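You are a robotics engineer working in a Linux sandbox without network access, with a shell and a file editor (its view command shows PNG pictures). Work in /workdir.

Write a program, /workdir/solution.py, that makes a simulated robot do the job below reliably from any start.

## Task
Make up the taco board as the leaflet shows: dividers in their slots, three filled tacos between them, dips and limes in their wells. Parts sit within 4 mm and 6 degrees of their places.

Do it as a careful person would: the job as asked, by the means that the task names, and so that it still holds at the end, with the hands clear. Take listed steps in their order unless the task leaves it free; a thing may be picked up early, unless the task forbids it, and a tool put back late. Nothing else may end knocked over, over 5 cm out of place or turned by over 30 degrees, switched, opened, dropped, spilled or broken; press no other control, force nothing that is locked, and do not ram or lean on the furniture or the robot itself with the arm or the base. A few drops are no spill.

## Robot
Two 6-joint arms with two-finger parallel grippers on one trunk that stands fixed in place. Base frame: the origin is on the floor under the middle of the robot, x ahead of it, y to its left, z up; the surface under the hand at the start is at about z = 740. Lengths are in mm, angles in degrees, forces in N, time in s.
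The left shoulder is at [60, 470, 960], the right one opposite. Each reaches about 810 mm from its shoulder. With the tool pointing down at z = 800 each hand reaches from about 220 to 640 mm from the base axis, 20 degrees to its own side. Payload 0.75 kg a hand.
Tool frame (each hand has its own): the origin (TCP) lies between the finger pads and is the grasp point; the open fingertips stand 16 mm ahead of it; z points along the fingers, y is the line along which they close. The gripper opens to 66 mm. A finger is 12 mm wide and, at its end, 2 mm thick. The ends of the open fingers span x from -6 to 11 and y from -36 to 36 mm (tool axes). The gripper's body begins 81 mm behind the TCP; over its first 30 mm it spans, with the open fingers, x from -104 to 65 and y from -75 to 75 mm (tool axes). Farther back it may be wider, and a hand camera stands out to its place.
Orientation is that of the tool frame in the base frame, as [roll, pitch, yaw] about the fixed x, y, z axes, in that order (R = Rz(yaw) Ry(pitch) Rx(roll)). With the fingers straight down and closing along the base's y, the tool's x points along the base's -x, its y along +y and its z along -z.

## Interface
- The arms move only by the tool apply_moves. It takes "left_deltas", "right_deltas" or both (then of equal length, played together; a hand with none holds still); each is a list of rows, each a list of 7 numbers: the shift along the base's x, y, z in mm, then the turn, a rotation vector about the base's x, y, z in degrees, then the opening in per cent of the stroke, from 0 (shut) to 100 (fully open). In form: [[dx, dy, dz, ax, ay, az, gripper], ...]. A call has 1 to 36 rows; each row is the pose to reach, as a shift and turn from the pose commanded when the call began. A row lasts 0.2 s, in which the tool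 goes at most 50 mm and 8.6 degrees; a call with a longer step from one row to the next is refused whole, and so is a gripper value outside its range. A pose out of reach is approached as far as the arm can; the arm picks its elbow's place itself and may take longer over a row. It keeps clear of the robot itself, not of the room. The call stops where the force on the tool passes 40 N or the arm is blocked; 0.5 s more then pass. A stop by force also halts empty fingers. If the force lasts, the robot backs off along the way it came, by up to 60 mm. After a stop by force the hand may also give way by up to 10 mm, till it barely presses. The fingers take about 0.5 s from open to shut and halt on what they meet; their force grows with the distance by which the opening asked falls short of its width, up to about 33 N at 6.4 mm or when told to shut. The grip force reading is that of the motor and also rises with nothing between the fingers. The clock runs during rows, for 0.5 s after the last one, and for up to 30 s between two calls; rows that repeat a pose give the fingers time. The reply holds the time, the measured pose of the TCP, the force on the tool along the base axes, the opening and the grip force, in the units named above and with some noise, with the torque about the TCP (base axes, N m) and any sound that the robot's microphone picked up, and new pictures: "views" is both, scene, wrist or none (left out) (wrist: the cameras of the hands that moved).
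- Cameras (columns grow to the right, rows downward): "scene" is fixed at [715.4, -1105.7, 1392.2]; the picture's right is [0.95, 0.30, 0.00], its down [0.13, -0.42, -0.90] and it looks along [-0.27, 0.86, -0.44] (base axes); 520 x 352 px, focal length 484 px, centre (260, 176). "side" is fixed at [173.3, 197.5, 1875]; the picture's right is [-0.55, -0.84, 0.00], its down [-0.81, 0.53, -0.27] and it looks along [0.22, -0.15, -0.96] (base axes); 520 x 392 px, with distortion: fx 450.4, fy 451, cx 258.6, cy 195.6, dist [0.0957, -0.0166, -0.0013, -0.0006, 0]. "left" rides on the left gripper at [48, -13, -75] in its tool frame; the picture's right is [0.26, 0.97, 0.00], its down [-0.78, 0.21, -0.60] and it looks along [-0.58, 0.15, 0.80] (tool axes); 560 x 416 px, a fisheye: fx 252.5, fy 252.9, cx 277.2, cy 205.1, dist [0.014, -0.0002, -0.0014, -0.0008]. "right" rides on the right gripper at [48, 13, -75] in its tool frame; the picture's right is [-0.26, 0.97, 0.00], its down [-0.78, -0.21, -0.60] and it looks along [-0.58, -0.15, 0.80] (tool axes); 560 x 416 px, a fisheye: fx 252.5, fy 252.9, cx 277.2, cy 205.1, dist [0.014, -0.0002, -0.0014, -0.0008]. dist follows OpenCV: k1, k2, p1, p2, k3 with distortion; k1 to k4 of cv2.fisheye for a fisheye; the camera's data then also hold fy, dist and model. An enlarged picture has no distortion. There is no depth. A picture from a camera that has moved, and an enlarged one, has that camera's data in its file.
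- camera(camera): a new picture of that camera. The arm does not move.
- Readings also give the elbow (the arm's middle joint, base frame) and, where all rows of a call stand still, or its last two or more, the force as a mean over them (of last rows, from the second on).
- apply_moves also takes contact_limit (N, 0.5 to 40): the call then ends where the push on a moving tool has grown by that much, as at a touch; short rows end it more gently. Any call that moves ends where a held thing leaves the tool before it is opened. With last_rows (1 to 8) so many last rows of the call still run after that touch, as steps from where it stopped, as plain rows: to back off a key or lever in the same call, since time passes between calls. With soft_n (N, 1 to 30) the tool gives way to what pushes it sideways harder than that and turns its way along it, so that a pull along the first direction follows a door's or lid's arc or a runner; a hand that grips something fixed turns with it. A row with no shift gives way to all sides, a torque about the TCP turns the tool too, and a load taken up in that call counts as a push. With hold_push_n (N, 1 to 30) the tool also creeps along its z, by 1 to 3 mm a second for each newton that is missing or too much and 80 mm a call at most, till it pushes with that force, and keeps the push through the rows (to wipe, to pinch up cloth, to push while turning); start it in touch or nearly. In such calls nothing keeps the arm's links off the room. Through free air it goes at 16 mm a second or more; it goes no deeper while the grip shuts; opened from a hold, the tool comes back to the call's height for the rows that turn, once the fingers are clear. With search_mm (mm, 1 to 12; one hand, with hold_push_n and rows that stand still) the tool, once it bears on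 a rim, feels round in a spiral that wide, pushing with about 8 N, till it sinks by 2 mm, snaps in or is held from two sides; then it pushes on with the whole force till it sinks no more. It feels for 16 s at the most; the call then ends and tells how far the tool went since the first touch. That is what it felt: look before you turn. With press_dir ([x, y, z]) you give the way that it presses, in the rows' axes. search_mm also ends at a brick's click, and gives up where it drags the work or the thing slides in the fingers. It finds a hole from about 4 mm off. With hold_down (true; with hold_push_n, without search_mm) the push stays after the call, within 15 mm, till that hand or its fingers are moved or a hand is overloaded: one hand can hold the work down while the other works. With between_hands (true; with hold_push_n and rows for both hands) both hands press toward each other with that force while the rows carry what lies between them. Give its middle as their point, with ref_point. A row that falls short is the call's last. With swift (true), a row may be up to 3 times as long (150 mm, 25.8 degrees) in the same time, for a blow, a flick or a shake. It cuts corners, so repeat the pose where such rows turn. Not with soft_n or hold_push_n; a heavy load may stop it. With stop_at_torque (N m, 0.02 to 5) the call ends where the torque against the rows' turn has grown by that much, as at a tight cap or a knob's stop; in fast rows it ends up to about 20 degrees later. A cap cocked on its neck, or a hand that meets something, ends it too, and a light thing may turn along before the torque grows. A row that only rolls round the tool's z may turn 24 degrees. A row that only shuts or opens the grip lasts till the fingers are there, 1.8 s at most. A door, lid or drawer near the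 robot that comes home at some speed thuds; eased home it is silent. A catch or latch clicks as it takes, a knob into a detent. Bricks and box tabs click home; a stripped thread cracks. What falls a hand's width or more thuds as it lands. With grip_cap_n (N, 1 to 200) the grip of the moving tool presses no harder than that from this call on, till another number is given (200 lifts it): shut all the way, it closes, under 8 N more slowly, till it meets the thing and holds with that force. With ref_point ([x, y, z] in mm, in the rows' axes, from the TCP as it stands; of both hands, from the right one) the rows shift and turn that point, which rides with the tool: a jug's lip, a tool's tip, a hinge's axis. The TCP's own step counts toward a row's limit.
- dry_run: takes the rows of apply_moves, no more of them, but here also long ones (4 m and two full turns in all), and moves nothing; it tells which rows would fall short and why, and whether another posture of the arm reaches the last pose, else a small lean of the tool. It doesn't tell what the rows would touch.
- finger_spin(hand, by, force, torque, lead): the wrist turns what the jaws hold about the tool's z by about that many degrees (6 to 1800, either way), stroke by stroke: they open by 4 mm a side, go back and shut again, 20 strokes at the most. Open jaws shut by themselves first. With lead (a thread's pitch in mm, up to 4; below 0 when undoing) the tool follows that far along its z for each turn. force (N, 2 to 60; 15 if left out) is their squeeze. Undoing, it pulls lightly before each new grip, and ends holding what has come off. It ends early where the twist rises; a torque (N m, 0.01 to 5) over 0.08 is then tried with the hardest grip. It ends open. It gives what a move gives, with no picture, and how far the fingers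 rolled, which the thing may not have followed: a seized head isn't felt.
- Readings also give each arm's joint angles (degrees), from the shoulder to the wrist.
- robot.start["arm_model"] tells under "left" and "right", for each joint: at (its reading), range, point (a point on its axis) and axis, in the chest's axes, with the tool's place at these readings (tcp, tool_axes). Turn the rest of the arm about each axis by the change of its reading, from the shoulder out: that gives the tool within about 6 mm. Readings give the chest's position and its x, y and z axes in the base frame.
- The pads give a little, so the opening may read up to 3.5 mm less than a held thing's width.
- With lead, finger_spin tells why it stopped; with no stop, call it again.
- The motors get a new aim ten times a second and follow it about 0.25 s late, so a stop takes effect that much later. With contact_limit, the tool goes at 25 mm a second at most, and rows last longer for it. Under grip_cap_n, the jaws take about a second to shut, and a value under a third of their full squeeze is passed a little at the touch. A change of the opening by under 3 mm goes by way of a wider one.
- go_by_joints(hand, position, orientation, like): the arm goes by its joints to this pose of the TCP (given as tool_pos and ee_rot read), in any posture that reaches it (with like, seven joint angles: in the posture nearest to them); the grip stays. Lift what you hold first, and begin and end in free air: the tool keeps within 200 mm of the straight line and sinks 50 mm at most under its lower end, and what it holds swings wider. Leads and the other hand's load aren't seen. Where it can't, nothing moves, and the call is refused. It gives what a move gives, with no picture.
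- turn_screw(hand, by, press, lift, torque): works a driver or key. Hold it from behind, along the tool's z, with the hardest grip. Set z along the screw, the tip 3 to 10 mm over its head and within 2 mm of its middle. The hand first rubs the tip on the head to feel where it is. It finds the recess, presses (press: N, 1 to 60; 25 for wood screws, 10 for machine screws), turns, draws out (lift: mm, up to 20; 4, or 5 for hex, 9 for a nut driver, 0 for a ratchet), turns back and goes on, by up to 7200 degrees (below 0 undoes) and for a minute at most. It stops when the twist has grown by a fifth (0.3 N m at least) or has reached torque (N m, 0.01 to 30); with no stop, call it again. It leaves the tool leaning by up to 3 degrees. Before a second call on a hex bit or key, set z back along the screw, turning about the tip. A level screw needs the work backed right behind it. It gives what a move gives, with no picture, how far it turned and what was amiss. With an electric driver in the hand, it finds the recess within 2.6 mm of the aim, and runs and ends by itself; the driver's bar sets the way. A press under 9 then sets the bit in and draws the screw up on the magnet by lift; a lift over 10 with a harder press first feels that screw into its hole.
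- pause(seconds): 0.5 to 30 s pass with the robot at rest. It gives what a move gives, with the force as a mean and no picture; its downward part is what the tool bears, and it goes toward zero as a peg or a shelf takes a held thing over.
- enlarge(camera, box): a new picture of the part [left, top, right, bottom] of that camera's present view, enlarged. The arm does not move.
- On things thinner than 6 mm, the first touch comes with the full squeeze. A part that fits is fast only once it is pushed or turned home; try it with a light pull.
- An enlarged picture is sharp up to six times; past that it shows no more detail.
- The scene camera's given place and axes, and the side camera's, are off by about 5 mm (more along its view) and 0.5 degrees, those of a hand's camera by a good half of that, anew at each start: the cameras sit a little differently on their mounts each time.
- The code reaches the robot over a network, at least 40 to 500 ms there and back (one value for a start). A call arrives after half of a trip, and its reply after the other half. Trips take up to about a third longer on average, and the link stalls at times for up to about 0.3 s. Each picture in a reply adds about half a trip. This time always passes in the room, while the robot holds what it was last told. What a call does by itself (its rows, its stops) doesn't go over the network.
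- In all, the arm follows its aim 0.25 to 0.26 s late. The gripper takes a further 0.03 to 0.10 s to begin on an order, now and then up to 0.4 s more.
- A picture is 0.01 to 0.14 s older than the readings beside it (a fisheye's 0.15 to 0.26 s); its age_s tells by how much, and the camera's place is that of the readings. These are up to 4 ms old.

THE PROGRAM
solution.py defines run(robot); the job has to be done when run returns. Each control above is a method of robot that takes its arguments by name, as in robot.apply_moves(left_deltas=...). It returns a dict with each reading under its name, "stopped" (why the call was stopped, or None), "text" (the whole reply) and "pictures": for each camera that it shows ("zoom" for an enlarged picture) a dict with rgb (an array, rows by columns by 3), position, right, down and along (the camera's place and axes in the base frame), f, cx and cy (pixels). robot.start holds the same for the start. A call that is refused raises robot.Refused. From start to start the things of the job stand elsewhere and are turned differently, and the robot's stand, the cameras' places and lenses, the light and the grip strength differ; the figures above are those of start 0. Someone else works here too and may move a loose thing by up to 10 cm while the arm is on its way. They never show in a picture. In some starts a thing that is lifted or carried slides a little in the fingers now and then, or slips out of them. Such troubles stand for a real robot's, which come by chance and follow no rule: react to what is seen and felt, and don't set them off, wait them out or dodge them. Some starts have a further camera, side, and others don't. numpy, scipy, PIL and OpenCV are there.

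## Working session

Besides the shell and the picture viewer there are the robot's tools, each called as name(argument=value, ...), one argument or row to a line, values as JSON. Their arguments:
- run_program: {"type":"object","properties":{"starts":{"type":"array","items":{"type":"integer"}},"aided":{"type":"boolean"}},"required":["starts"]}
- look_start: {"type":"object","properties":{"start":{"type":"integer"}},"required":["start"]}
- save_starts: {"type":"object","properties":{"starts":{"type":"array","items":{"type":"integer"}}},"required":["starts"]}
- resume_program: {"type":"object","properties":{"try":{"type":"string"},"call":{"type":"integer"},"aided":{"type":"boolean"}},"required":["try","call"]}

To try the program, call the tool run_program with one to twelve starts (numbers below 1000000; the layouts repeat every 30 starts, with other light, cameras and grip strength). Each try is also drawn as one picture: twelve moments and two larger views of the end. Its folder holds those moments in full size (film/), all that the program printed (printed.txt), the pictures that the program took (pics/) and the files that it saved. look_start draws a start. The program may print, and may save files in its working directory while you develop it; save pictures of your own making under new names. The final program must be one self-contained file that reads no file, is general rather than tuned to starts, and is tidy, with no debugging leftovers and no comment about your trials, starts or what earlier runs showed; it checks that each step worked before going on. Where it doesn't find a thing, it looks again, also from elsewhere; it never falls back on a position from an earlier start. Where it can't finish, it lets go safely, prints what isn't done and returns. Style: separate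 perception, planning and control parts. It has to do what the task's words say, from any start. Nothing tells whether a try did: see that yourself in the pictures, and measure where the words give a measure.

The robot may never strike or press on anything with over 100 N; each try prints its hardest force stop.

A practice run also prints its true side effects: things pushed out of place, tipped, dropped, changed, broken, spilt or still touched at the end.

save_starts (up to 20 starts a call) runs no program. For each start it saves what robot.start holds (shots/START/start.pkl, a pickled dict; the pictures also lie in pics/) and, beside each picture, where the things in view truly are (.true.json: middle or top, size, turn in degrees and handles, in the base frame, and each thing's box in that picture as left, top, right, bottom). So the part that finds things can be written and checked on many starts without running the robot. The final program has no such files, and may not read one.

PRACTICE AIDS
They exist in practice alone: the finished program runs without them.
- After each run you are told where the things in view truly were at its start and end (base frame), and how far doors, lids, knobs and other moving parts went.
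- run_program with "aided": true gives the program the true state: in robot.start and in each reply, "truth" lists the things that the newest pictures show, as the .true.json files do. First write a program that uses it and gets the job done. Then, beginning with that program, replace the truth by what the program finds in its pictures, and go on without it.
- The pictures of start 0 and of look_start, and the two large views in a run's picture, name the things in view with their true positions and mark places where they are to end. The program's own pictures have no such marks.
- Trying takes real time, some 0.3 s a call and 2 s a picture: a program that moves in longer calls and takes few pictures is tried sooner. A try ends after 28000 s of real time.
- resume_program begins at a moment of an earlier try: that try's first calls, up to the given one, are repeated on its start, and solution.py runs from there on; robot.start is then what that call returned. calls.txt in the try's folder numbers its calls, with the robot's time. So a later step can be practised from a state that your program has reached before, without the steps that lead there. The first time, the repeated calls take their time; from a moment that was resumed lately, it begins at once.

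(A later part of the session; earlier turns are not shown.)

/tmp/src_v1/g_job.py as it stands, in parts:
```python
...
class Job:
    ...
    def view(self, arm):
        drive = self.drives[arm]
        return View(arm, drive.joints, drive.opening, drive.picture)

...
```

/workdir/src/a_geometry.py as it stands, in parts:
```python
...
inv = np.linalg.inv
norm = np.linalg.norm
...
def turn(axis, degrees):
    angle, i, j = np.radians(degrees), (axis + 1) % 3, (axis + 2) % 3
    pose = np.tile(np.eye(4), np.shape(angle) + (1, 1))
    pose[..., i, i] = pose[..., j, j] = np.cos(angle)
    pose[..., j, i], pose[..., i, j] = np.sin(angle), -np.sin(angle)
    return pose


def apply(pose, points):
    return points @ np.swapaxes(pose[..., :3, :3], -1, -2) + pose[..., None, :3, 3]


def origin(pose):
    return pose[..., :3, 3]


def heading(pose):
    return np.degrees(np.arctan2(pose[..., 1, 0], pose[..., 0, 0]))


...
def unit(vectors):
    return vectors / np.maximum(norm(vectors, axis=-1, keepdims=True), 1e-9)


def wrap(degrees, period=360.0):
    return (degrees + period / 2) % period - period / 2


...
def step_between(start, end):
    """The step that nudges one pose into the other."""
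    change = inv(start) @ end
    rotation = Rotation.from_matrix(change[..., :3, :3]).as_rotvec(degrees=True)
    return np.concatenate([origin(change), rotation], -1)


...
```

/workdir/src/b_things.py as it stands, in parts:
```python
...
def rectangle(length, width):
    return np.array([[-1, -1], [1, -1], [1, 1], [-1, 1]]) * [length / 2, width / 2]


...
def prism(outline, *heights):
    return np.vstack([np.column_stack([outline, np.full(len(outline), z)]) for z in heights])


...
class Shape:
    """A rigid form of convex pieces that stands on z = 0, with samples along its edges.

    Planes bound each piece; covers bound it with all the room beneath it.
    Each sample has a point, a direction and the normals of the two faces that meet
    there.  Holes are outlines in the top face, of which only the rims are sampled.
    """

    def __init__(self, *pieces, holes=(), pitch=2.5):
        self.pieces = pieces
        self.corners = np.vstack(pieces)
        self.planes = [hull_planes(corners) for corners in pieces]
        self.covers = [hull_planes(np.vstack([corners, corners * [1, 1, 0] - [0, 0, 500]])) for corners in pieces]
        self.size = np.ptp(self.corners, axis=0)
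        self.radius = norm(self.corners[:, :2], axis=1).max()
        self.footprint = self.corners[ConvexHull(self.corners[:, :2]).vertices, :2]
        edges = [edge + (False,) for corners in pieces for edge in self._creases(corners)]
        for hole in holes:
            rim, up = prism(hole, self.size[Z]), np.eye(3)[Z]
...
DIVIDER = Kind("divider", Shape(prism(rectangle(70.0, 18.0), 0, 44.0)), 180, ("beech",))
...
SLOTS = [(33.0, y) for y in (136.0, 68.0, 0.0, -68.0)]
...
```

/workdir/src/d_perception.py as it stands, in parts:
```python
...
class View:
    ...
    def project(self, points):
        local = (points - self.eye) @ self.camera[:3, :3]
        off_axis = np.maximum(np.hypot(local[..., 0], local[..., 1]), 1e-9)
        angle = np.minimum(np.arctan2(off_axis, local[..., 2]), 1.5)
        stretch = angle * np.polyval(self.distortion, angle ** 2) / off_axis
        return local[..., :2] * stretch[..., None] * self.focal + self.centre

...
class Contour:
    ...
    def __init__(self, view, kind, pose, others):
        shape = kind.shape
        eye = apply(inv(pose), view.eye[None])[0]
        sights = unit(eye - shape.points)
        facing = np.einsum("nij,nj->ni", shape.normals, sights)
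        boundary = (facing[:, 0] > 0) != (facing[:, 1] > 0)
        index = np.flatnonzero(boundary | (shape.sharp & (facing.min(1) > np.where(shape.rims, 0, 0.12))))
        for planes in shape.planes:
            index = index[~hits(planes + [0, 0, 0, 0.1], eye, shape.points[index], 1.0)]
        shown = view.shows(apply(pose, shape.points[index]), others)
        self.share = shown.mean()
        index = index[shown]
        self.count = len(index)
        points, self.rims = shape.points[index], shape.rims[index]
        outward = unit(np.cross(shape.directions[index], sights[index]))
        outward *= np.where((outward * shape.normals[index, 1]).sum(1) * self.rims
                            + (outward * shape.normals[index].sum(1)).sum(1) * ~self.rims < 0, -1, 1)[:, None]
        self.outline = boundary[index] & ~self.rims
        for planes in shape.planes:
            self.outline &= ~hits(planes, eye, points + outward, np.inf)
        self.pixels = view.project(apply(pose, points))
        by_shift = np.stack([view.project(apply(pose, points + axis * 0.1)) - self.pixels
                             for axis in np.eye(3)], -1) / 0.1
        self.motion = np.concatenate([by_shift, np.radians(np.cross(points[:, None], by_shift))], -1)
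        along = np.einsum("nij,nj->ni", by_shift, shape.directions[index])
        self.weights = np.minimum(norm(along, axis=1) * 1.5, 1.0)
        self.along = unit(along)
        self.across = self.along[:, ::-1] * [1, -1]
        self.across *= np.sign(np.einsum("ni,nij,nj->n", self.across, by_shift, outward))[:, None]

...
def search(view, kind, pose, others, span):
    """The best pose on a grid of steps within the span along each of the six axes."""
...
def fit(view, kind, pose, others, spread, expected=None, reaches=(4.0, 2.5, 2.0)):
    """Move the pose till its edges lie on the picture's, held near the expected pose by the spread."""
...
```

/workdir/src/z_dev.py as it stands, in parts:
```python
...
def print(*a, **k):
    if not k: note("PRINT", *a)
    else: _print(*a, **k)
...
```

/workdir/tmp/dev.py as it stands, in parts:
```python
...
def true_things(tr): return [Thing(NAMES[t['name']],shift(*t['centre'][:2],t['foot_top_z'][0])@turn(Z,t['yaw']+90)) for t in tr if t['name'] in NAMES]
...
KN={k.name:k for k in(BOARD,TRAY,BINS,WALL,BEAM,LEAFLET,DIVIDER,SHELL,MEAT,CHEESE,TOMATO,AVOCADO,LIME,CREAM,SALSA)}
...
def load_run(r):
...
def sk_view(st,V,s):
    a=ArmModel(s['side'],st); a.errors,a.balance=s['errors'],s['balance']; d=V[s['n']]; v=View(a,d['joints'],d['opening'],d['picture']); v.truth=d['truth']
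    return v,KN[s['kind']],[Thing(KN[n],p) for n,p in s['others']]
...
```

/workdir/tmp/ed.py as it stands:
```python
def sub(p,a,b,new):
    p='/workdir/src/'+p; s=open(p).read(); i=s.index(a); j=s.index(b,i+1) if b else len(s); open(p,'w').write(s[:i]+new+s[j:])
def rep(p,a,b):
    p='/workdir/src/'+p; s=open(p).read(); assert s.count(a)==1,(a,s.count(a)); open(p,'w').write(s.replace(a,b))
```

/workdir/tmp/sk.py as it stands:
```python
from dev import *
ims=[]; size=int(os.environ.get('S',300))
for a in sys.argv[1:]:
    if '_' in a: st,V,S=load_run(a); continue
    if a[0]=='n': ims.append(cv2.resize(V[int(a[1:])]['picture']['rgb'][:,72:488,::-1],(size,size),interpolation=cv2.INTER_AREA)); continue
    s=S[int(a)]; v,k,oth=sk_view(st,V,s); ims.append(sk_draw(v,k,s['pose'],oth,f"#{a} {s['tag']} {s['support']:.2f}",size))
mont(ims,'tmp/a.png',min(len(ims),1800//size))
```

```bash
cd /workdir && export OMP_NUM_THREADS=1 && grep -n "meat" runs/013_start33/log.txt | grep "#" | cut -c1-110 | head -20; grep -n "meat" runs/013_start90/log.txt | grep "#" | cut -c1-110 | head -20; grep "slice" runs/013_start49/log.txt | cut -c1-150 | head -40
```

```text
124:[104 423s]    #50 locate meat [-5.5  1.4  0.3 -0.  -0.  -0.1] 0.43 0.96 1.0
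128:[109 441s]    #51 held-slid meat [ 5.8 -0.1 -8.1 -0.3 -0.5  0.7] 0.49 0.53 0.71
129:[112 449s]    #52 locate meat [-3.5  0.3 -0.1  0.   0.  -1. ] 0.45 0.85 1.0
131:[114 462s]    #53 locate meat [-0.9  1.4 -0.1  0.  -0.  -0.6] 0.48 0.81 1.0
136:[119 480s]    #54 held meat [-0.2  0.3 -0.2  0.  -0.1  0.2] 0.4 0.86 0.8
139:[120 483s]    #57 held meat [-0.5  0.2 -1.   0.   0.3 -0.2] 0.49 0.88 0.8
145:[123 491s]    #61 locate meat [ 0.3 -2.7 -0.   0.  -0.   0.6] 0.64 0.67 1.0
148:[125 504s]    #62 locate meat [ 6.6 -1.4  0.1 -0.  -0.   0.1] 0.42 0.79 0.8
151:[126 508s]    #63 locate meat [ 8.2 -0.3  0.2 -0.   0.  -0. ] 0.39 0.76 0.96
154:[127 513s]    #64 locate meat [10.   0.   0.1 -0.   0.   0.2] 0.44 0.85 0.95
157:[128 517s]    #65 locate meat [ 7.1 -0.1 -0.  -0.   0.  -0.2] 0.46 0.95 0.98
160:[129 522s]    #66 locate meat [ 0.3 -0.2  0.  -0.  -0.  -0. ] 0.44 0.95 1.0
164:[134 544s]    #67 held-slid meat [-4.1  0.7 -5.9  0.1  2.3  0.5] 0.48 0.53 0.7
165:[137 552s]    #68 locate meat [ 3.5 -0.9  0.2 -0.  -0.  -1. ] 0.4 0.85 1.0
167:[139 565s]    #69 locate meat [ 0.3 -1.   0.1  0.   0.   0.5] 0.51 0.83 1.0
171:[143 581s]    #70 held meat [-0.1 -0.4  0.1  0.   0.  -0.5] 0.51 0.92 0.78
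174:[144 585s]    #73 held meat [ 0.3 -0.1 -0.2 -0.  -0.   0. ] 0.52 0.94 0.78
179:[146 591s]    #77 locate meat [ 1.4 -2.3 -0.2 -0.   0.   0.2] 0.64 0.63 1.0
182:[148 601s]    #78 locate meat [-0.6  1.6 -0.1  0.   0.  -0.4] 0.43 0.87 1.0
186:[152 615s]    #79 held-slid meat [ 5.6  1.5 -4.4  0.   0.5  1.1] 0.51 0.69 0.64
124:[94 351s]    #50 locate meat [ 0.   0.3  0.  -0.   0.   0. ] 0.49 0.95 1.0
127:[99 362s]    #51 locate meat [-7.3  3.9 -0.  -0.   0.   0.6] 0.15 -0.11 0.98
131:[100 368s]    #52 locate meat [ 0.3  0.5  0.  -0.   0.   0. ] 0.49 0.94 1.0
135:[105 384s]    #53 held meat [ 0.6  0.1 -1.5 -0.  -0.  -0.6] 0.47 0.56 0.76
136:[108 391s]    #54 locate meat [-3.3  0.3 -0.2 -0.   0.   0.6] 0.44 0.85 1.0
138:[110 404s]    #55 locate meat [-0.6  0.1  0.  -0.  -0.  -0.1] 0.45 0.85 1.0
142:[114 418s]    #56 held meat [ 0.2  0.5 -1.4 -0.   0.   0. ] 0.5 0.92 0.79
145:[115 422s]    #59 held meat [-0.5 -0.3 -0.1  0.   0.  -0.3] 0.45 0.91 0.79
150:[117 428s]    #63 locate meat [ 1.2 -0.8 -0.3 -0.  -0.  -0.3] 0.63 0.46 1.0
153:[119 437s]    #64 locate meat [ 0.9  0.8  0.2 -0.  -0.  -0. ] 0.44 0.94 1.0
157:[124 453s]    #65 held meat [ 0.9  0.2 -1.3 -0.  -0.2 -0.3] 0.45 0.58 0.75
158:[127 460s]    #66 locate meat [-0.5  1.1  0.2  0.   0.   1.4] 0.39 0.84 1.0
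160:[129 472s]    #67 locate meat [-3.5  0.3  0.3 -0.   0.   0.6] 0.38 0.87 1.0
164:[133 487s]    #68 held meat [-0.   0.7 -0.  -0.   0.  -0.3] 0.43 0.83 0.79
167:[134 490s]    #71 held meat [ 0.  -0.   0.8 -0.  -0.  -0.1] 0.37 0.84 0.76
172:[136 496s]    #75 locate meat [-1.3  0.1 -0.1 -0.  -0.   1.4] 0.42 0.28 1.0
175:[138 504s]    #76 locate meat [ 0.9  1.6  0.2 -0.   0.   0. ] 0.41 0.92 1.0
179:[142 517s]    #77 held meat [ 1.6  0.2 -0.  -0.   0.2 -0.2] 0.51 0.63 0.67
182:[143 520s]    #80 held meat [ 0.5 -0.1 -0.2 -0.  -0.  -0. ] 0.49 0.53 0.66
189:[147 529s]    #84 locate meat [-3.4 -0.1 -0.1  0.  -0.   0.3] 0.56 0.64 1.0
[25 127s] found tomato slice [279.9  51.2 740. ] 67.76 1.31
[25 127s] found avocado slice [ 350.7 -135.2  744. ] -95.31 1.24
[25 127s] found tomato slice [ 429.5 -445.4  740. ] 7.62 1.17
[230 924s] move tomato slice left final 1.36 39.0 [279.9  51.2 740. ] [475.4 204.1 798.2] [-0.  0.  0.] [0. 0. 4.]
[231 930s]    #128 locate tomato slice [ 1.1  0.3  0.1 -0.   0.  -0.4] 0.61 0.93 1.0
[235 946s]    #129 held-slid tomato slice [-3.3  1.1  5.8 -0.1 -1.9  1.6] 0.28 0.5 0.59
[236 950s]    #132 held tomato slice [-0.  -0.2 -0.1  0.  -0.   0.2] 0.28 0.57 0.59
[239 959s]    #136 locate tomato slice [ 3.1 -1.7 -0.1 -0.   0.  -1.7] 0.47 0.65 1.0
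[239 959s]   RESULT tomato slice [ 2.7 -1.3 -0.7 -1.7]
[239 959s] move avocado slice left final 2.54 39.0 [ 350.7 -135.2  744. ] [471.8 136.2 798.7] [ -0.   0. -30.] [1.5 0.  5.7]
[240 966s]    #137 locate avocado slice [ 2.9  2.6  0.3  0.  -0.   0.3] 0.49 0.86 1.0
[245 984s]    #138 held-slid avocado slice [ 6.5 -0.3 -3.5 -0.  -1.3 -1.6] 0.47 0.71 0.57
[246 988s]    #141 held avocado slice [-1.   0.   0.6  0.  -0.1  0.2] 0.46 0.73 0.56
[251 1000s]    #145 locate avocado slice [-4.8  2.1  0.  -0.  -0.   1.6] 0.49 0.79 1.0
[251 1000s]   RESULT avocado slice [-4.8  2.3  0.5  1.8]
[252 1006s] move tomato slice right relay 1.76 39.0 [ 429.5 -445.4  740. ] [359.7  32.  764.3] [-0.  0. -8.] [0.4 0.  4.4]
[253 1010s]    #146 locate tomato slice [-2.1 -0.7  0.2  0.   0.   0.4] 0.51 0.93 1.0
[258 1025s]    #147 locate tomato slice [ 2.4 -0.2 -0.1  0.   0.  -0.2] 0.42 0.94 1.0
[258 1025s] PRINT Looking again: the fingers missed the tomato slice.
[258 1025s] move tomato slice right relay 1.76 39.0 [ 429.9 -446.3  740. ] [359.7  32.  764.3] [-0.  0. -8.] [0.4 0.  4.4]
[259 1028s]    #148 locate tomato slice [-1.2  0.   0.   0.  -0.  -0.1] 0.43 0.94 1.0
[264 1043s]    #149 locate tomato slice [ 2.6  0.5 -0.2  0.   0.   0.6] 0.44 0.94 1.0
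[264 1043s] PRINT Looking again: the fingers missed the tomato slice.
[264 1043s] move tomato slice right relay 1.77 39.0 [ 431.3 -445.5  739.8] [359.7  32.  764.3] [-0.  0. -8.] [0.4 0.  4.4]
[265 1046s]    #150 locate tomato slice [ 0.1  0.  -0.3  0.   0.  -0.5] 0.47 0.93 1.0
[270 1061s]    #151 locate tomato slice [-1.3 -0.7 -0.2  0.   0.  -0.3] 0.46 0.94 1.0
[270 1061s] PRINT Looking again: the fingers missed the tomato slice.
[270 1061s] move tomato slice right relay 1.89 39.0 [ 430.2 -446.4  739.4] [359.7  32.  764.3] [-0.  0. -8.] [0.4 0.  4.4]
[271 1064s]    #152 locate tomato slice [ 0.  -0.1 -0.2 -0.   0.  -0.7] 0.51 0.92 1.0
[276 1078s]    #153 locate tomato slice [ 0.5  0.  -0.2  0.  -0.   0.5] 0.46 0.88 1.0
[276 1078s] PRINT Looking again: the fingers missed the tomato slice.
[276 1078s] move tomato slice right relay 2.14 39.0 [ 430.6 -446.4  739. ] [359.7  32.  764.3] [-0.  0. -8.] [0.4 0.  4.4]
[277 1081s]    #154 locate tomato slice [-0.2 -0.1 -0.2  0.  -0.  -0.2] 0.48 0.93 1.0
[282 1095s]    #155 locate tomato slice [-0.3 -3.6 -0.2 -0.  -0.  -1.1] 0.5 0.91 1.0
[282 1095s] PRINT Looking again: the fingers missed the tomato slice.
[282 1095s] move tomato slice right relay 2.5 39.0 [ 430.6 -450.2  738.6] [359.7  32.  764.3] [-0.  0. -8.] [0.4 0.  4.4]
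[283 1098s]    #156 locate tomato slice [-1.9  0.1 -0.1  0.  -0.   0.4] 0.49 0.93 1.0
[289 1115s]    #157 locate tomato slice [ 0.4 -4.1 -0.1 -0.  -0.  -0.5] 0.49 0.93 1.0
[289 1115s] PRINT Looking again: the fingers missed the tomato slice.
[289 1115s] move tomato slice right relay 2.76 39.0 [ 429.6 -454.3  738.4] [359.7  32.  764.3] [-0.  0. -8.] [0.4 0.  4.4]
```

```bash
cd /workdir && export OMP_NUM_THREADS=1 && S=440 python3 tmp/sk.py 013_start33 50 51 57 61 78 79 013_start90 76 80 013_start49 128 132 137 141 && echo ok
```

```text
ok
```

View /workdir/tmp/a.png

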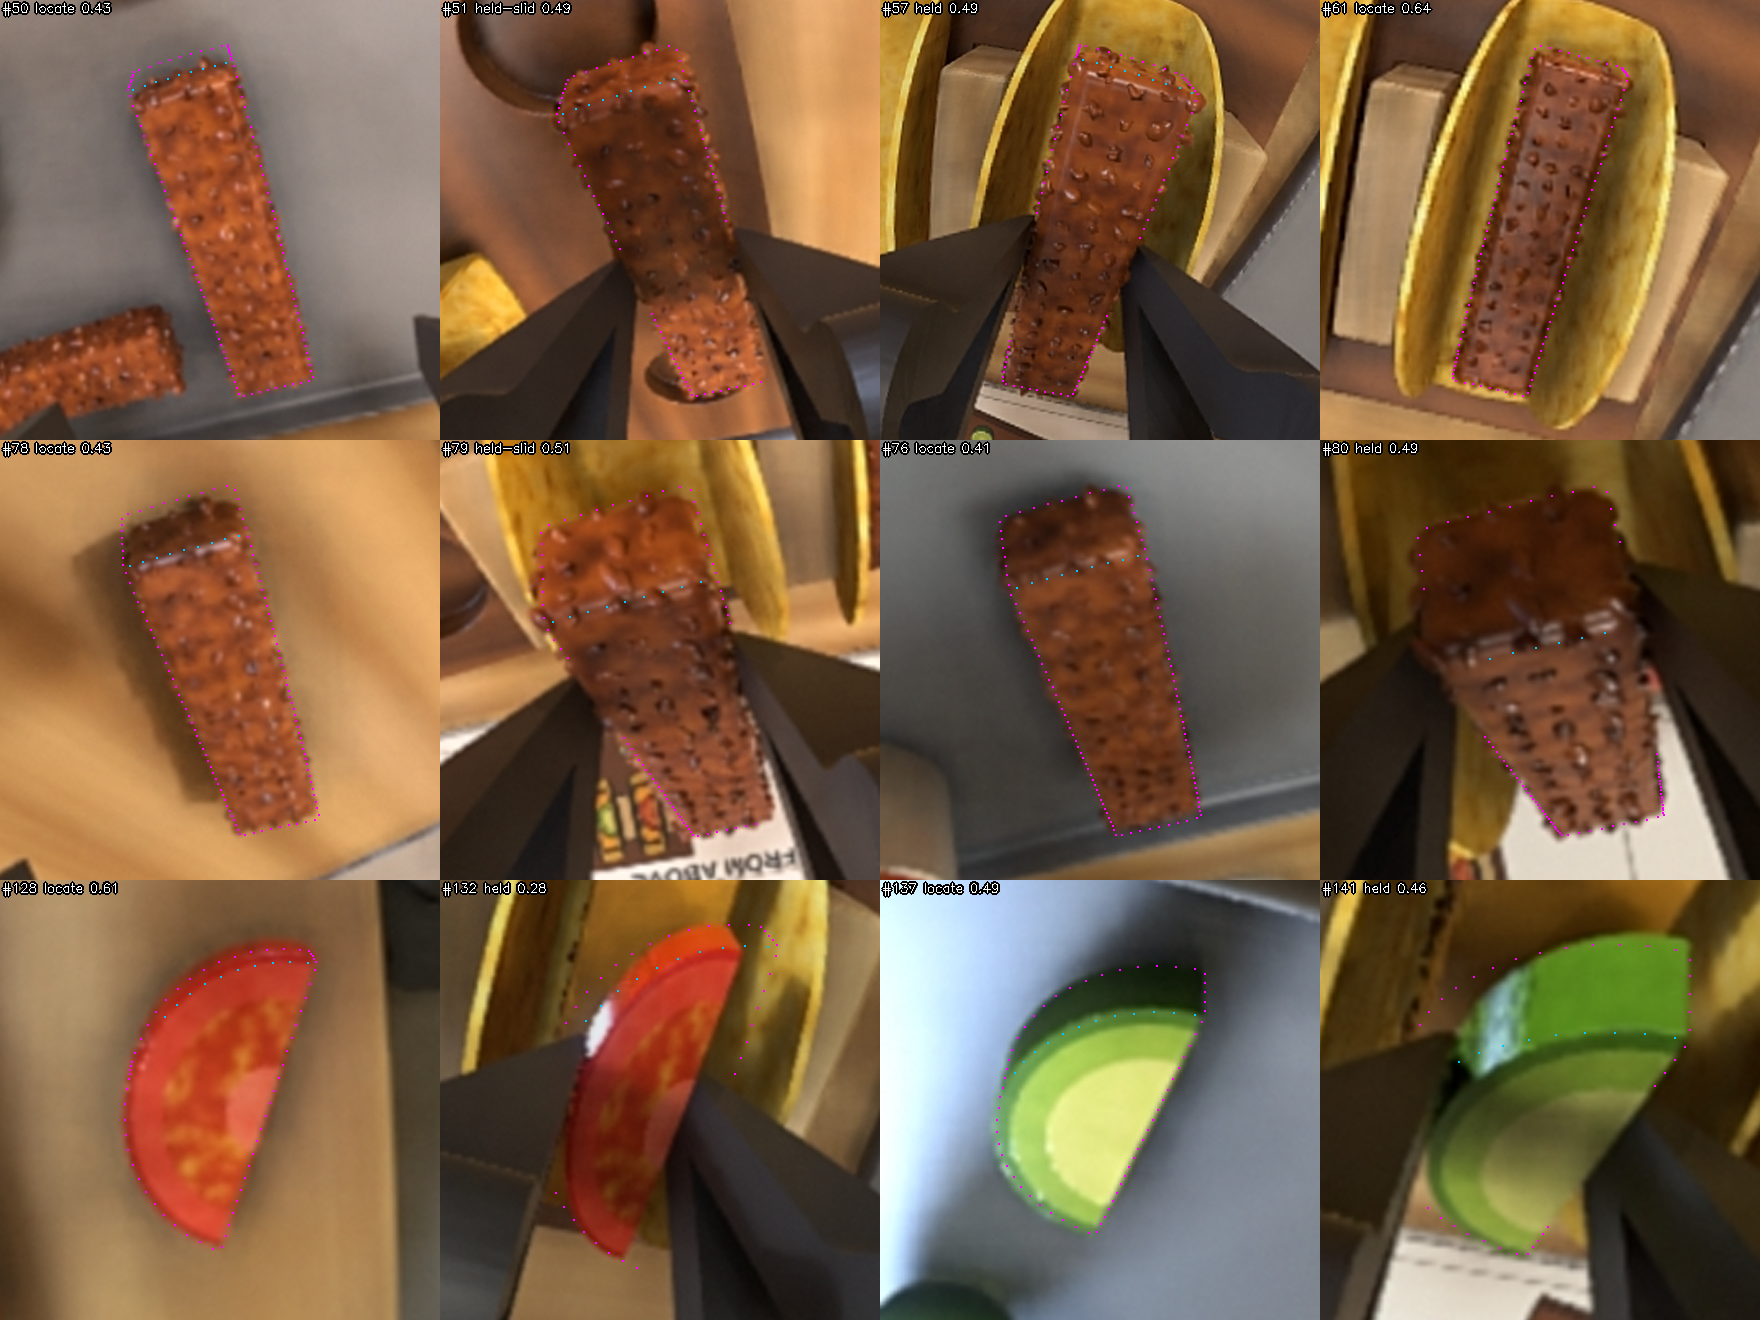

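```bash
cd /workdir && export OMP_NUM_THREADS=1 && python3 - <<'E'
import sys; sys.path.insert(0,'tmp')
from ed import *
rep('b_things.py','''    there.  Holes are outlines in the top face, of which only the rims are sampled.
    """

    def __init__(self, *pieces, holes=(), pitch=2.5):
        self.pieces = pieces
''','''    there.  Holes are outlines in the top face, of which only the rims are sampled.
    """

    def __init__(self, *pieces, holes=(), pitch=2.5, edge_radius=0.0):
        self.edge_radius = edge_radius
''')
rep('d_perception.py','''        self.pixels = view.project(apply(pose, points))
''','''        bisectors = shape.normals[index].sum(1)
        points = points + shape.edge_radius * (np.where(boundary[index, None], outward, unit(bisectors))
                                               - 2 * bisectors / (bisectors ** 2).sum(1, keepdims=True))
        self.pixels = view.project(apply(pose, points))
''')
E
grep -n "\.pieces" src/*.py tmp/dev.py
cat > tmp/rf.py <<'E'
from dev import *
K=KN[sys.argv[1]]; cases=[]
for d in sorted(glob.glob('runs/013*')):
    st,V,S=load_run(d[5:]); B=true_things(st['truth'])[0].pose; dv={}
    for tr in [v['truth'] for v in V.values() if v['truth']]:
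        for t in true_things(tr):
            for s in SLOTS:
                if t.kind is DIVIDER and abs(origin(t.pose)[2]-754)<1 and norm(origin(inv(B)@t.pose)[:2]-s)<4: dv[s]=origin(inv(B)@t.pose)[0]-33
    B=B@turn(Z,np.clip(-np.degrees(sum(s[1]*e for s,e in dv.items())/(sum(s[1]**2 for s in dv)+12000)),-.5,.5))
    for k,s in S.items():
        if s['kind']!=K.name: continue
        b=[x for x in S.values() if x['n']==s['n'] and x['tag']=='board']
        if not b: continue
        v,_,oth=sk_view(st,V,s)
        T=[b[0]['pose']@inv(B)@t.pose for t in true_things(v.truth) if t.kind is K]
        T=[t for t in T if norm(origin(t)-origin(s['pose']))<10]
        if T:
            t=T[0] if abs(wrap(heading(T[0])-heading(s['pose'])))<90 else T[0]@turn(Z,180)
            if (inv(t)@v.hand)[0,0]<0 and K.period==180: t=t@turn(Z,180)
            cases.append(('held' in s['tag'],v,oth,t))
print(len(cases))
for spec in sys.argv[2:]:
    L,W,H,r=map(float,spec.split(',')); K.shape=Shape(prism(rectangle(L,W),0,H),edge_radius=r); out=spec.ljust(18)
    for held in (True,False):
        R=[]
        for h,v,oth,t in cases:
            if h!=held: continue
            m=fit(v,K,t,oth,[6,3,6,.3,.5,2] if h else [6,6,.5,.1,.1,4],reaches=(5,3.5,2.5,2.5)); R.append(np.r_[step_between(t,m.pose)[:3],m.support])
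        R=np.array(R); out+=f" {'held' if held else 'rest'} {R.mean(0)} sd {R.std(0)[:3]} sup {R[:,3].mean():.3f}"
    print(out,flush=True)
E
python3 tmp/rf.py meat 97,23,19,0 97,23,19,2 97,24,19,3 97,24,18,3 97,24,20,3 96,24,18,3 98,24,19,3 98,25,19,3 98,25,19,4 99,25,20,4 99,25,20,3 &
python3 tmp/rf.py divider 70,18,44,0 70,18,44,1 70,18,44,1.5 70,18,44,2 70,18,44,3 > tmp/o1.txt;  python3 tmp/rf.py cheese 84,24,12,0 84,24,12,1 84,24,12,2 84,24,12,3 >> tmp/o1.txt; wait; cat tmp/o1.txt
```

```text
48
97,23,19,0         held [ 0.56  0.08 -1.25  0.43] sd [0.65 0.49 0.89] sup 0.426 rest [ 0.08  0.21 -0.21  0.59] sd [0.76 0.75 0.14] sup 0.591
97,23,19,2         held [ 0.5   0.1  -0.49  0.45] sd [0.52 0.38 0.75] sup 0.446 rest [ 0.17  0.28 -0.12  0.63] sd [0.62 0.68 0.16] sup 0.635
97,24,19,3         held [ 0.49  0.11 -0.27  0.44] sd [0.58 0.46 0.68] sup 0.442 rest [ 0.35  0.31 -0.22  0.61] sd [0.49 0.66 0.13] sup 0.612
97,24,18,3         held [0.33 0.06 0.58 0.45] sd [0.74 0.54 0.65] sup 0.449 rest [ 0.55  0.35 -0.05  0.62] sd [0.48 0.65 0.1 ] sup 0.623
97,24,20,3         held [ 0.77  0.13 -1.25  0.46] sd [0.61 0.45 0.72] sup 0.455 rest [ 0.09  0.26 -0.4   0.58] sd [0.53 0.66 0.16] sup 0.582
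96,24,18,3         held [0.1  0.06 0.86 0.46] sd [0.74 0.55 0.88] sup 0.458 rest [0.36 0.36 0.11 0.59] sd [0.5  0.65 0.16] sup 0.588
98,24,19,3         held [ 0.64  0.15 -0.71  0.44] sd [0.62 0.46 0.78] sup 0.444 rest [ 0.46  0.29 -0.42  0.58] sd [0.65 0.62 0.19] sup 0.582
98,25,19,3         held [ 0.91  0.2  -1.18  0.4 ] sd [0.78 0.51 0.88] sup 0.402 rest [ 0.53  0.4  -0.46  0.46] sd [0.64 0.51 0.23] sup 0.464
98,25,19,4         held [ 0.94  0.24 -0.78  0.42] sd [0.65 0.41 0.82] sup 0.417 rest [ 0.57  0.42 -0.38  0.49] sd [0.53 0.48 0.25] sup 0.490
99,25,20,4         held [ 1.14  0.31 -1.96  0.41] sd [0.78 0.49 0.85] sup 0.411 rest [ 0.31  0.41 -0.41  0.43] sd [0.63 0.49 0.22] sup 0.427
99,25,20,3         held [ 1.01  0.19 -1.97  0.39] sd [0.83 0.53 1.21] sup 0.391 rest [ 0.01  0.41 -0.24  0.42] sd [0.8  0.52 0.21] sup 0.417
72
70,18,44,0         held [ 0.6   0.01 -0.65  0.59] sd [0.57 0.38 0.55] sup 0.594 rest [ 0.28  0.04 -0.21  0.68] sd [0.55 0.4  0.2 ] sup 0.676
70,18,44,1         held [ 0.17 -0.03  0.18  0.64] sd [0.59 0.38 0.47] sup 0.645 rest [ 0.4   0.14 -0.08  0.73] sd [0.55 0.43 0.16] sup 0.730
70,18,44,1.5       held [-0.06 -0.04  0.62  0.65] sd [0.57 0.38 0.47] sup 0.655 rest [0.41 0.19 0.07 0.74] sd [0.62 0.43 0.12] sup 0.743
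70,18,44,2         held [-0.27 -0.06  1.04  0.66] sd [0.56 0.39 0.46] sup 0.660 rest [0.33 0.24 0.23 0.73] sd [0.53 0.43 0.09] sup 0.733
70,18,44,3         held [-0.69 -0.12  1.77  0.64] sd [0.55 0.41 0.62] sup 0.636 rest [0.19 0.35 0.36 0.67] sd [0.65 0.43 0.12] sup 0.669
27
84,24,12,0         held [0.54 0.01 0.2  0.7 ] sd [1.05 0.63 0.79] sup 0.700 rest [0.39 0.34 0.09 0.71] sd [0.58 0.42 0.28] sup 0.706
84,24,12,1         held [-0.37  0.04  1.06  0.71] sd [1.01 0.69 0.71] sup 0.708 rest [0.14 0.38 0.31 0.69] sd [0.6  0.42 0.15] sup 0.694
84,24,12,2         held [-0.86  0.05  1.76  0.72] sd [1.02 0.65 0.54] sup 0.725 rest [-0.15  0.48  0.32  0.68] sd [0.55 0.42 0.23] sup 0.676
84,24,12,3         held [-1.32  0.03  2.45  0.69] sd [0.94 0.59 0.66] sup 0.694 rest [-0.41  0.52  0.35  0.64] sd [0.52 0.43 0.22] sup 0.638
```

```bash
cd /workdir && export OMP_NUM_THREADS=1 && python3 - <<'E'
import re,glob,numpy as np
np.set_printoptions(precision=2,suppress=True,linewidth=200)
def vec(s): return [np.array(x.split(),float) for x in re.findall(r'\[([-\d\. ]+)\]',s)]
for f in sorted(glob.glob('runs/013*/log.txt')):
    L=open(f).read().splitlines(); o=f[9:16]
    for key in ('  above','  down','at grasp'):
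        A=np.array([vec(l)[0] for l in L if key in l]); A=A[abs(A).max(1)<8]; o+=f" |{key} n{len(A)} {A.mean(0)} {A.std(0)}"
    print(o)
E
grep -h "settle\|above\|down" runs/013_start90/log.txt | cut -c1-100 | sed -n 1,60p
```

```text
start33 |  above n15 [ 0.06 -0.08  0.5 ] [0.37 0.32 0.78] |  down n7 [ 0.23 -0.11  0.53] [0.34 0.54 0.57] |at grasp n35 [-0.05  0.24 -0.05] [0.69 0.68 0.76]
start34 |  above n8 [ 0.15 -0.1   0.27] [0.4  0.28 0.7 ] |  down n7 [ 0.19 -0.09  0.4 ] [0.49 0.37 0.84] |at grasp n28 [0.88 0.51 2.45] [0.77 0.54 1.56]
start49 |  above n15 [-0.1   0.17  0.22] [0.45 0.44 0.91] |  down n7 [ 0.23 -0.07  0.8 ] [0.62 0.27 1.09] |at grasp n33 [-0.16  0.11 -0.38] [0.79 0.58 0.82]
start57 |  above n10 [ 0.11 -0.03  0.33] [0.41 0.31 0.5 ] |  down n7 [ 0.47 -0.39  1.06] [0.45 0.37 1.07] |at grasp n13 [-0.43  0.14 -0.4 ] [1.08 0.88 1.16]
start90 |  above n14 [-0.14  0.16  0.47] [0.5  0.28 0.85] |  down n7 [ 0.61 -0.01  0.7 ] [0.43 0.34 0.25] |at grasp n38 [-0.09  0.03  0.15] [0.54 0.68 0.74]
start91 |  above n10 [-0.26  0.14 -0.02] [0.53 0.17 0.83] |  down n7 [ 0.21 -0.36  0.86] [0.75 0.47 0.76] |at grasp n12 [-0.81 -0.36 -0.14] [1.19 1.03 1.04]
[33 156s]   above [ 0.2 -0.1 -0.2] [-0.   0.1  0.4] drop -0.7
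[34 158s]   down [0.1 0.2 0.4] [-0.   0.   0.2]
[42 183s]   above [ 0.3 -0.1  0. ] [-0.1  0.3 -0.4] drop -0.7
[43 185s]   down [0.6 0.3 0.8] [ 0.  -0.1  0. ]
[51 212s]   above [0.1 0.1 1.1] [-0.1  0.  -0.1] drop -0.7
[52 214s]   down [ 0.1 -0.2  0.5] [-0.1  0.  -0.2]
[61 241s]    settle [ 0.   0.9 -1.6] [0.2 0.1 0.6]
[61 241s]   above [0.2 0.1 0.6] [0.1 0.2 0.2] drop -0.7
[62 243s]   down [0.7 0.  0.8] [-0.2 -0.1  0.1]
[71 273s]    settle [-2.3 -0.1 -1.6] [-0.2  0.3 -0.2]
[71 273s]   above [-0.2  0.3 -0.2] [-0.1 -0.1 -0. ] drop -0.7
[72 274s]   down [ 1.2 -0.5  1.2] [-0.1 -0.2 -0. ]
[80 301s]   above [-0.7  0.3 -0.6] [-0.  -0.3  0.3] drop -0.7
[81 303s]   down [ 1.2 -0.4  0.5] [ 0.1 -0.1  0.2]
[89 330s]   above [-0.5 -0.2  1.8] [-0.1 -0.5 -0. ] drop -0.7
[90 332s]   down [0.4 0.5 0.7] [ 0.2 -0.2 -0.1]
[115 422s]   above [-0.6  0.4  0.7] [-0.   0.2  0.1] drop 36.75
[134 490s]   above [-0.4  0.3  1.8] [-0.  -0.   0.3] drop 37.5
[144 522s]    settle [ 0.6 -0.9  0.9] [ 0.5 -1.2  0.8]
[145 524s]    settle [ 0.5 -1.2  0.8] [ 0.7 -0.2  0. ]
[145 524s]   above [ 0.7 -0.2  0. ] [ 0.1 -0.1  0.2] drop 27.0
[156 562s]    settle [-1.   0.5  1.2] [-0.7  0.5  0.2]
[157 564s]    settle [-0.7  0.5  0.2] [-0.3  0.3  0.5]
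[157 564s]   above [-0.3  0.3  0.5] [ 0.1  0.1 -0.2] drop 24.75
[175 626s]   above [0.5 0.1 1.8] [0.2 0.2 0.4] drop 24.75
[185 660s]    settle [-0.8 -0.4 -1.3] [-0.1  0.1  0.1]
[185 660s]   above [-0.1  0.1  0.1] [-0.   0.1  0.1] drop 22.5
[205 724s]    settle [-1.5  1.4 -1.6] [ 0.7 -0.4  1.3]
[258 861s]    settle [-3.9 -0.6  2.4] [ 0.9 -0.2  0.3]
[259 862s]    settle [ 0.9 -0.2  0.3] [-1.2  1.1 -0.7]
[260 864s]    settle [-1.2  1.1 -0.7] [-1.2  0.9 -0.8]
[260 864s]   above [-1.2  0.9 -0.8] [-0.1 -0.  -0.2] drop 10.5
```

```bash
cd /workdir && grep -h '!!' runs/01[0-3]*/log.txt | sed -e 's/^\[[^]]*\] *//; s/[0-9.]\+/N/g' | sort | uniq -c | sort -rn | cut -c1-420 | head -12; grep -B3 -A6 '!!' runs/013_start33/log.txt | cut -c1-260 | head -60; cat runs/013_start33/printed.txt | tail -5; head -5 runs/013_start33/calls.txt
```

```text
      1 !! stopped in row N (left hand): the force on the tool passed its limit at N N (the readings are from after the stop) (hand on the robot's body); the commanded pose is now the measured one
      1 !! left joints allow a turn about the tool's z of: [N, -N] / stops so far: N, the hardest at N N / stopped in row N (left hand): the force on the tool passed its limit at N N (the readings are from after the stop); the commanded pose is now the measured one
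      1 !! left joints allow a turn about the tool's z of: [N, -N] / heard: thud / stops so far: N, the hardest at N N
[263 1005s] move tomato slice left final 8.51 39.0 [239.4 191.9 740. ] [439.  198.5 798.4] [-0.  0. 24.] [-1.2  0.   5.3]
[265 1009s]    #158 locate tomato slice [0. 0. 0. 0. 0. 0.] 0.0 0.0 0.0
[265 1009s] PRINT Looking again: the tomato slice is not where it was expected.
[269 1018s]   !! stopped in row 6 (left hand): the force on the tool passed its limit at 45 N (the readings are from after the stop) (hand on the robot's body); the commanded pose is now the measured one
[270 1020s] PRINT Starting over: the left arm was stopped on its way.
[284 1085s] found lime [ 245.4 -435.2  740. ] 0.0 1.21
[284 1085s] found tomato slice [331.  181.3 764. ] 60.58 1.17
[284 1085s] found avocado slice [ 397.7 -423.2  740. ] 134.43 1.15
[284 1085s] found tomato slice [238.2 192.  740. ] -77.04 1.1
[284 1085s] found cream dip [ 435.5 -323.9  744. ] -0.0 0.96
1 3.9 s apply_moves
2 7.3 s apply_moves
3 11.2 s apply_moves
4 15.1 s apply_moves
5 18.9 s apply_moves
```

```bash
cd /workdir && cut -c1-420 runs/014_start91/printed.txt | head -12; echo; cut -c1-330 runs/015_start91/printed.txt | head -14; cat tmp/dr.py | head -40; grep -B8 -A4 'thud' runs/01*/log.txt | cut -c1-200
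```

```text
[-65.   48.9  85.5 -21.8  39.1  74.3] [ -76.2   60.    62.5   12.4   69.  -138.8] [-25.8  76.3  25.4 -25.2 117.3 144.5]
{'stopped': None, 'text': "left hand would fall short: row 1, 2, 3, 4 (row 1: the arm would meet the robot's body; short by 4.0 mm and 1.0 degrees; no clear posture reaches the last pose from here; it does with the tool turned by [16.0, 24.0, -8.0] degrees about the base axes)", 'left hand would fall short': "row 1, 2, 3, 4 (row 1: the arm would meet the robot's body; short by 4.0 mm and 1.0 degrees; no clear posture
{'stopped': None, 'text': 'left hand would fall short: row 1 (row 1: joint 5 at its end (1 is at the shoulder); short by 5.0 mm and 6.0 degrees; another posture of the arm reaches the last pose)', 'left hand would fall short': 'row 1 (row 1: joint 5 at its end (1 is at the shoulder); short by 5.0 mm and 6.0 degrees; another posture of the arm reaches the last pose)', 'truth': [{'name': 'taco board', 'centre': [388.0,
{'stopped': None, 'text': 'every row is in reach', 'every row is in reach': '', 'truth': [{'name': 'taco board', 'centre': [388.0, 161.0, 752.0], 'size': [320.0, 220.0, 24.0], 'yaw': -91.0, 'tilt': 0, 'foot_top_z': [740.0, 764.0]}, {'name': 'taco divider', 'centre': [309.0, 568.0, 766.0], 'size': [18.0, 70.0, 44.0], 'yaw': -90.0, 'tilt': 0, 'foot_top_z': [744.0, 788.0]}, {'name': 'taco divider', 'centre': [318.0, 510
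['time: 7.5', 'left_tool_pos: [217.3, 22.3, 876.9]', 'left_contact_force: [-1.1, 5.1, 1.1]', 'left_joint angles: [65.0, 24.5, 0.0, 93.2, 16.7, 55.0, -66.7]', "left joints allow a turn about the tool's z of: [100.0, -240.0]"] None
['time: 9.7', 'left_tool_pos: [218.5, 20.1, 824.3]', 'left_contact_force: [0.3, -2.3, 3.2]', 'left_joint angles: [65.0, 29.9, 0.0, 95.6, 18.5, 47.4, -69.8]', "left hand out of reach, approached as far as the arm can: row 8 (row 8: the arm would meet the robot's body; short by 6.0 mm and 0.0 degrees)", "left joints allow a turn about the tool's z of: [100.0, 0.0]"] None
[216.1  16.4 808.9]
['time: 12.4', 'left_tool_pos: [219.8, 18.4, 919.4]', 'left_contact_force: [0.3, -0.2, -5.7]', 'left_joint angles: [64.8, 21.8, 0.0, 88.7, 15.7, 61.8, -64.9]', "left joints allow a turn about the tool's z of: [110.0, -240.0]"] None
[217.3  14.7 904. ]
['time: 16.5', 'left_tool_pos: [450.7, 196.3, 893.2]', 'left_contact_force: [-18.5, 7.6, -0.1]', 'left_joint angles: [25.8, 62.1, 0.0, 30.9, 27.6, 124.8, -139.9]', "left joints allow a turn about the tool's z of: [30.0, -310.0]"] None
[439.3 195.1 882.1]

from dev import *
import re
R=pickle.load(open(glob.glob('runs/015*/dry.pkl')[0],'rb')); why=Counter(); D=[]
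for P,t in R:
    m=re.search(r'\(row (\d+): ([^;]*)',t)
    why[m.group(2) if m else t[:30]]+=1
    if m and 'body' in m.group(2): D.append((P,int(m.group(1))-1))
if __name__=='__main__':
  print(why); pts=hand_points(66); o=[]
  for P,i in D:
    q=apply(P[i],pts); dx=q[:,0]-175; dz=q[:,2]-832; d=np.where((dx>0)&(dz>0),np.hypot(dx,dz),np.maximum(dx,dz)); j=d.argmin()
    o.append([i,*origin(P[i]),d[j],*pts[j],*q[j]])
  o=np.array(o); print(np.percentile(o[:,4],[0,5,25,50,75,95,100])); np.set_printoptions(precision=0)
  for r in o[np.argsort(o[:,4])][::14]: print(*r.round().astype(int))
runs/011_start3/log.txt-[117 445s]   gripped 23.3
runs/011_start3/log.txt-[118 451s]   carried [ 0.5  0.3 -7.3] 23.3 None
runs/011_start3/log.txt-[118 451s]    #37 held cheese [ 0.6  0.1 -0.  -0.1 -0.2  0.2] 0.73 0.6 0.57
runs/011_start3/log.txt-[118 451s]    #38 board board [-1.3 -0.2 -0.1 -0.1  0.1  0.2] 0.6 0.39 0.21
runs/011_start3/log.txt-[119 453s]   above [0.9 1.5 2.4] [ 0.4  0.9 -0.5]
runs/011_start3/log.txt-[120 455s]   down 16.88 [0.4 2.1 0.9] [ 0.4  0.5 -0.2]
runs/011_start3/log.txt-[122 461s]    #39 locate cheese [ 1.7  2.9  0.8  0.   0.  -0.2] 0.25 -0.0 0.94
runs/011_start3/log.txt-[122 461s] move tomato slice left True 4.34 39.0 [241.4 192.2 740. ] [441.1 198.3 797. ] [-0.  0. 24.]
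runs/011_start3/log.txt:[124 474s]   !! left joints allow a turn about the tool's z of: [160.0, -180.0] / heard: thud / stops so far: 1, the hardest at 40 N
runs/011_start3/log.txt-[124 474s]    #40 locate tomato slice [ 2.4  8.8  0.1 -0.  -0.   2. ] 0.13 -0.0 0.7
runs/011_start3/log.txt-[124 474s] move avocado slice right False 1.74 34.0 [ 398.7 -423.1  740. ] [331.2  93.9 764. ] [180.   0. -16.]
runs/011_start3/log.txt-[126 483s]    #41 locate avocado slice [ 0.3 -3.4 -1.7 -0.  -0.  -2.6] 0.16 0.01 1.0
runs/011_start3/log.txt-[126 483s] move tomato slice right True 2.64 39.0 [ 471.8 -133.5  744. ] [453.5  62.9 797. ] [ -0.   0. -30.]
```

```bash
cd /workdir && export OMP_NUM_THREADS=1 && python3 - <<'E'
import re,glob,numpy as np,collections
np.set_printoptions(precision=2,suppress=True,linewidth=200)
D=collections.defaultdict(list)
for f in sorted(glob.glob('runs/013*/log.txt')):
    for l in open(f):
        m=re.search(r'#(\d+) (locate|held|board)\S* ([a-z ]+) \[(.*)\] (\S+) (\S+) (\S+)',l)
        if m: D[m.group(2),m.group(3)].append((float(m.group(5)),float(m.group(6)),float(m.group(7)),f[14:16]+'#'+m.group(1)))
for k,v in D.items():
    v.sort(key=lambda a:a[0]+.7*a[1]*(k[0]=='locate')); print(k,len(v),' '.join(f'{a[3]}:{a[0]}/{a[1]}/{a[2]}' for a in v[:7]))
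E
S=400 python3 tmp/sk.py 013_start57 83 84 87
```

```text
('locate', 'divider') 48 91#14:0.57/0.29/0.61 57#7:0.51/0.39/0.88 90#28:0.49/0.42/0.64 90#14:0.6/0.27/0.61 49#28:0.54/0.36/0.64 49#14:0.56/0.34/0.64 34#14:0.59/0.3/0.62
('held', 'divider') 48 90#2:0.52/0.22/0.61 49#25:0.54/0.27/0.6 49#23:0.55/0.25/0.6 34#2:0.56/0.24/0.6 49#9:0.56/0.38/0.6 91#2:0.56/0.24/0.64 57#11:0.57/0.37/0.63
('board', 'board') 229 57#57:0.36/0.11/0.09 57#17:0.38/0.45/0.26 57#10:0.4/0.48/0.27 57#19:0.4/0.53/0.23 57#20:0.42/0.33/0.39 57#12:0.44/0.38/0.24 33#83:0.46/0.26/0.15
('locate', 'shell') 113 33#135:0.0/0.0/0.0 33#138:0.0/0.0/0.0 49#30:0.08/-0.0/1.0 57#36:0.13/0.27/1.0 57#73:0.54/0.42/0.56 90#112:0.56/0.44/0.37 33#84:0.54/0.47/0.47
('held', 'shell') 36 57#47:0.53/0.89/0.84 57#32:0.55/0.88/0.77 57#45:0.55/0.8/0.84 57#38:0.57/0.77/0.81 57#30:0.58/0.87/0.77 90#44:0.58/0.79/0.79 91#44:0.59/0.8/0.84
('locate', 'meat') 107 90#51:0.15/-0.11/0.98 57#87:0.4/0.21/1.0 57#75:0.41/0.26/1.0 90#75:0.42/0.28/1.0 49#91:0.43/0.27/1.0 91#70:0.53/0.3/1.0 57#63:0.47/0.42/1.0
('held', 'meat') 45 49#81:0.31/0.37/0.7 57#80:0.36/0.8/0.81 57#59:0.37/0.74/0.75 90#71:0.37/0.84/0.76 57#56:0.38/0.75/0.78 49#54:0.39/0.78/0.72 57#68:0.39/0.81/0.79
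('locate', 'cheese') 88 33#116:0.59/0.39/1.0 33#95:0.64/0.4/1.0 90#105:0.58/0.5/1.0 90#114:0.62/0.5/1.0 49#127:0.64/0.51/1.0 90#94:0.48/0.76/1.0 49#103:0.6/0.65/1.0
('held', 'cheese') 23 33#112:0.6/0.47/0.59 33#109:0.62/0.67/0.58 33#100:0.67/0.76/0.68 90#98:0.68/0.71/0.68 49#108:0.69/0.7/0.64 33#88:0.7/0.65/0.56 49#96:0.72/0.61/0.65
('locate', 'tomato slice') 79 33#158:0.0/0.0/0.0 90#164:0.17/0.11/1.0 33#211:0.34/0.35/1.0 90#117:0.36/0.52/1.0 49#160:0.48/0.54/1.0 49#136:0.47/0.65/1.0 33#162:0.36/0.82/1.0
('held', 'tomato slice') 25 49#159:0.2/0.38/0.55 33#166:0.21/0.5/0.6 33#201:0.21/0.61/0.58 90#116:0.23/0.51/0.53 33#171:0.27/0.52/0.6 49#129:0.28/0.5/0.59 49#132:0.28/0.57/0.59
('locate', 'avocado slice') 24 33#181:0.41/0.82/1.0 33#192:0.53/0.73/1.0 49#145:0.49/0.79/1.0 33#183:0.47/0.83/1.0 33#199:0.48/0.82/1.0 33#179:0.53/0.76/1.0 33#182:0.49/0.82/1.0
('held', 'avocado slice') 5 33#180:0.28/0.65/0.55 90#137:0.36/0.32/0.57 90#140:0.4/0.38/0.54 49#141:0.46/0.73/0.56 49#138:0.47/0.71/0.57
```

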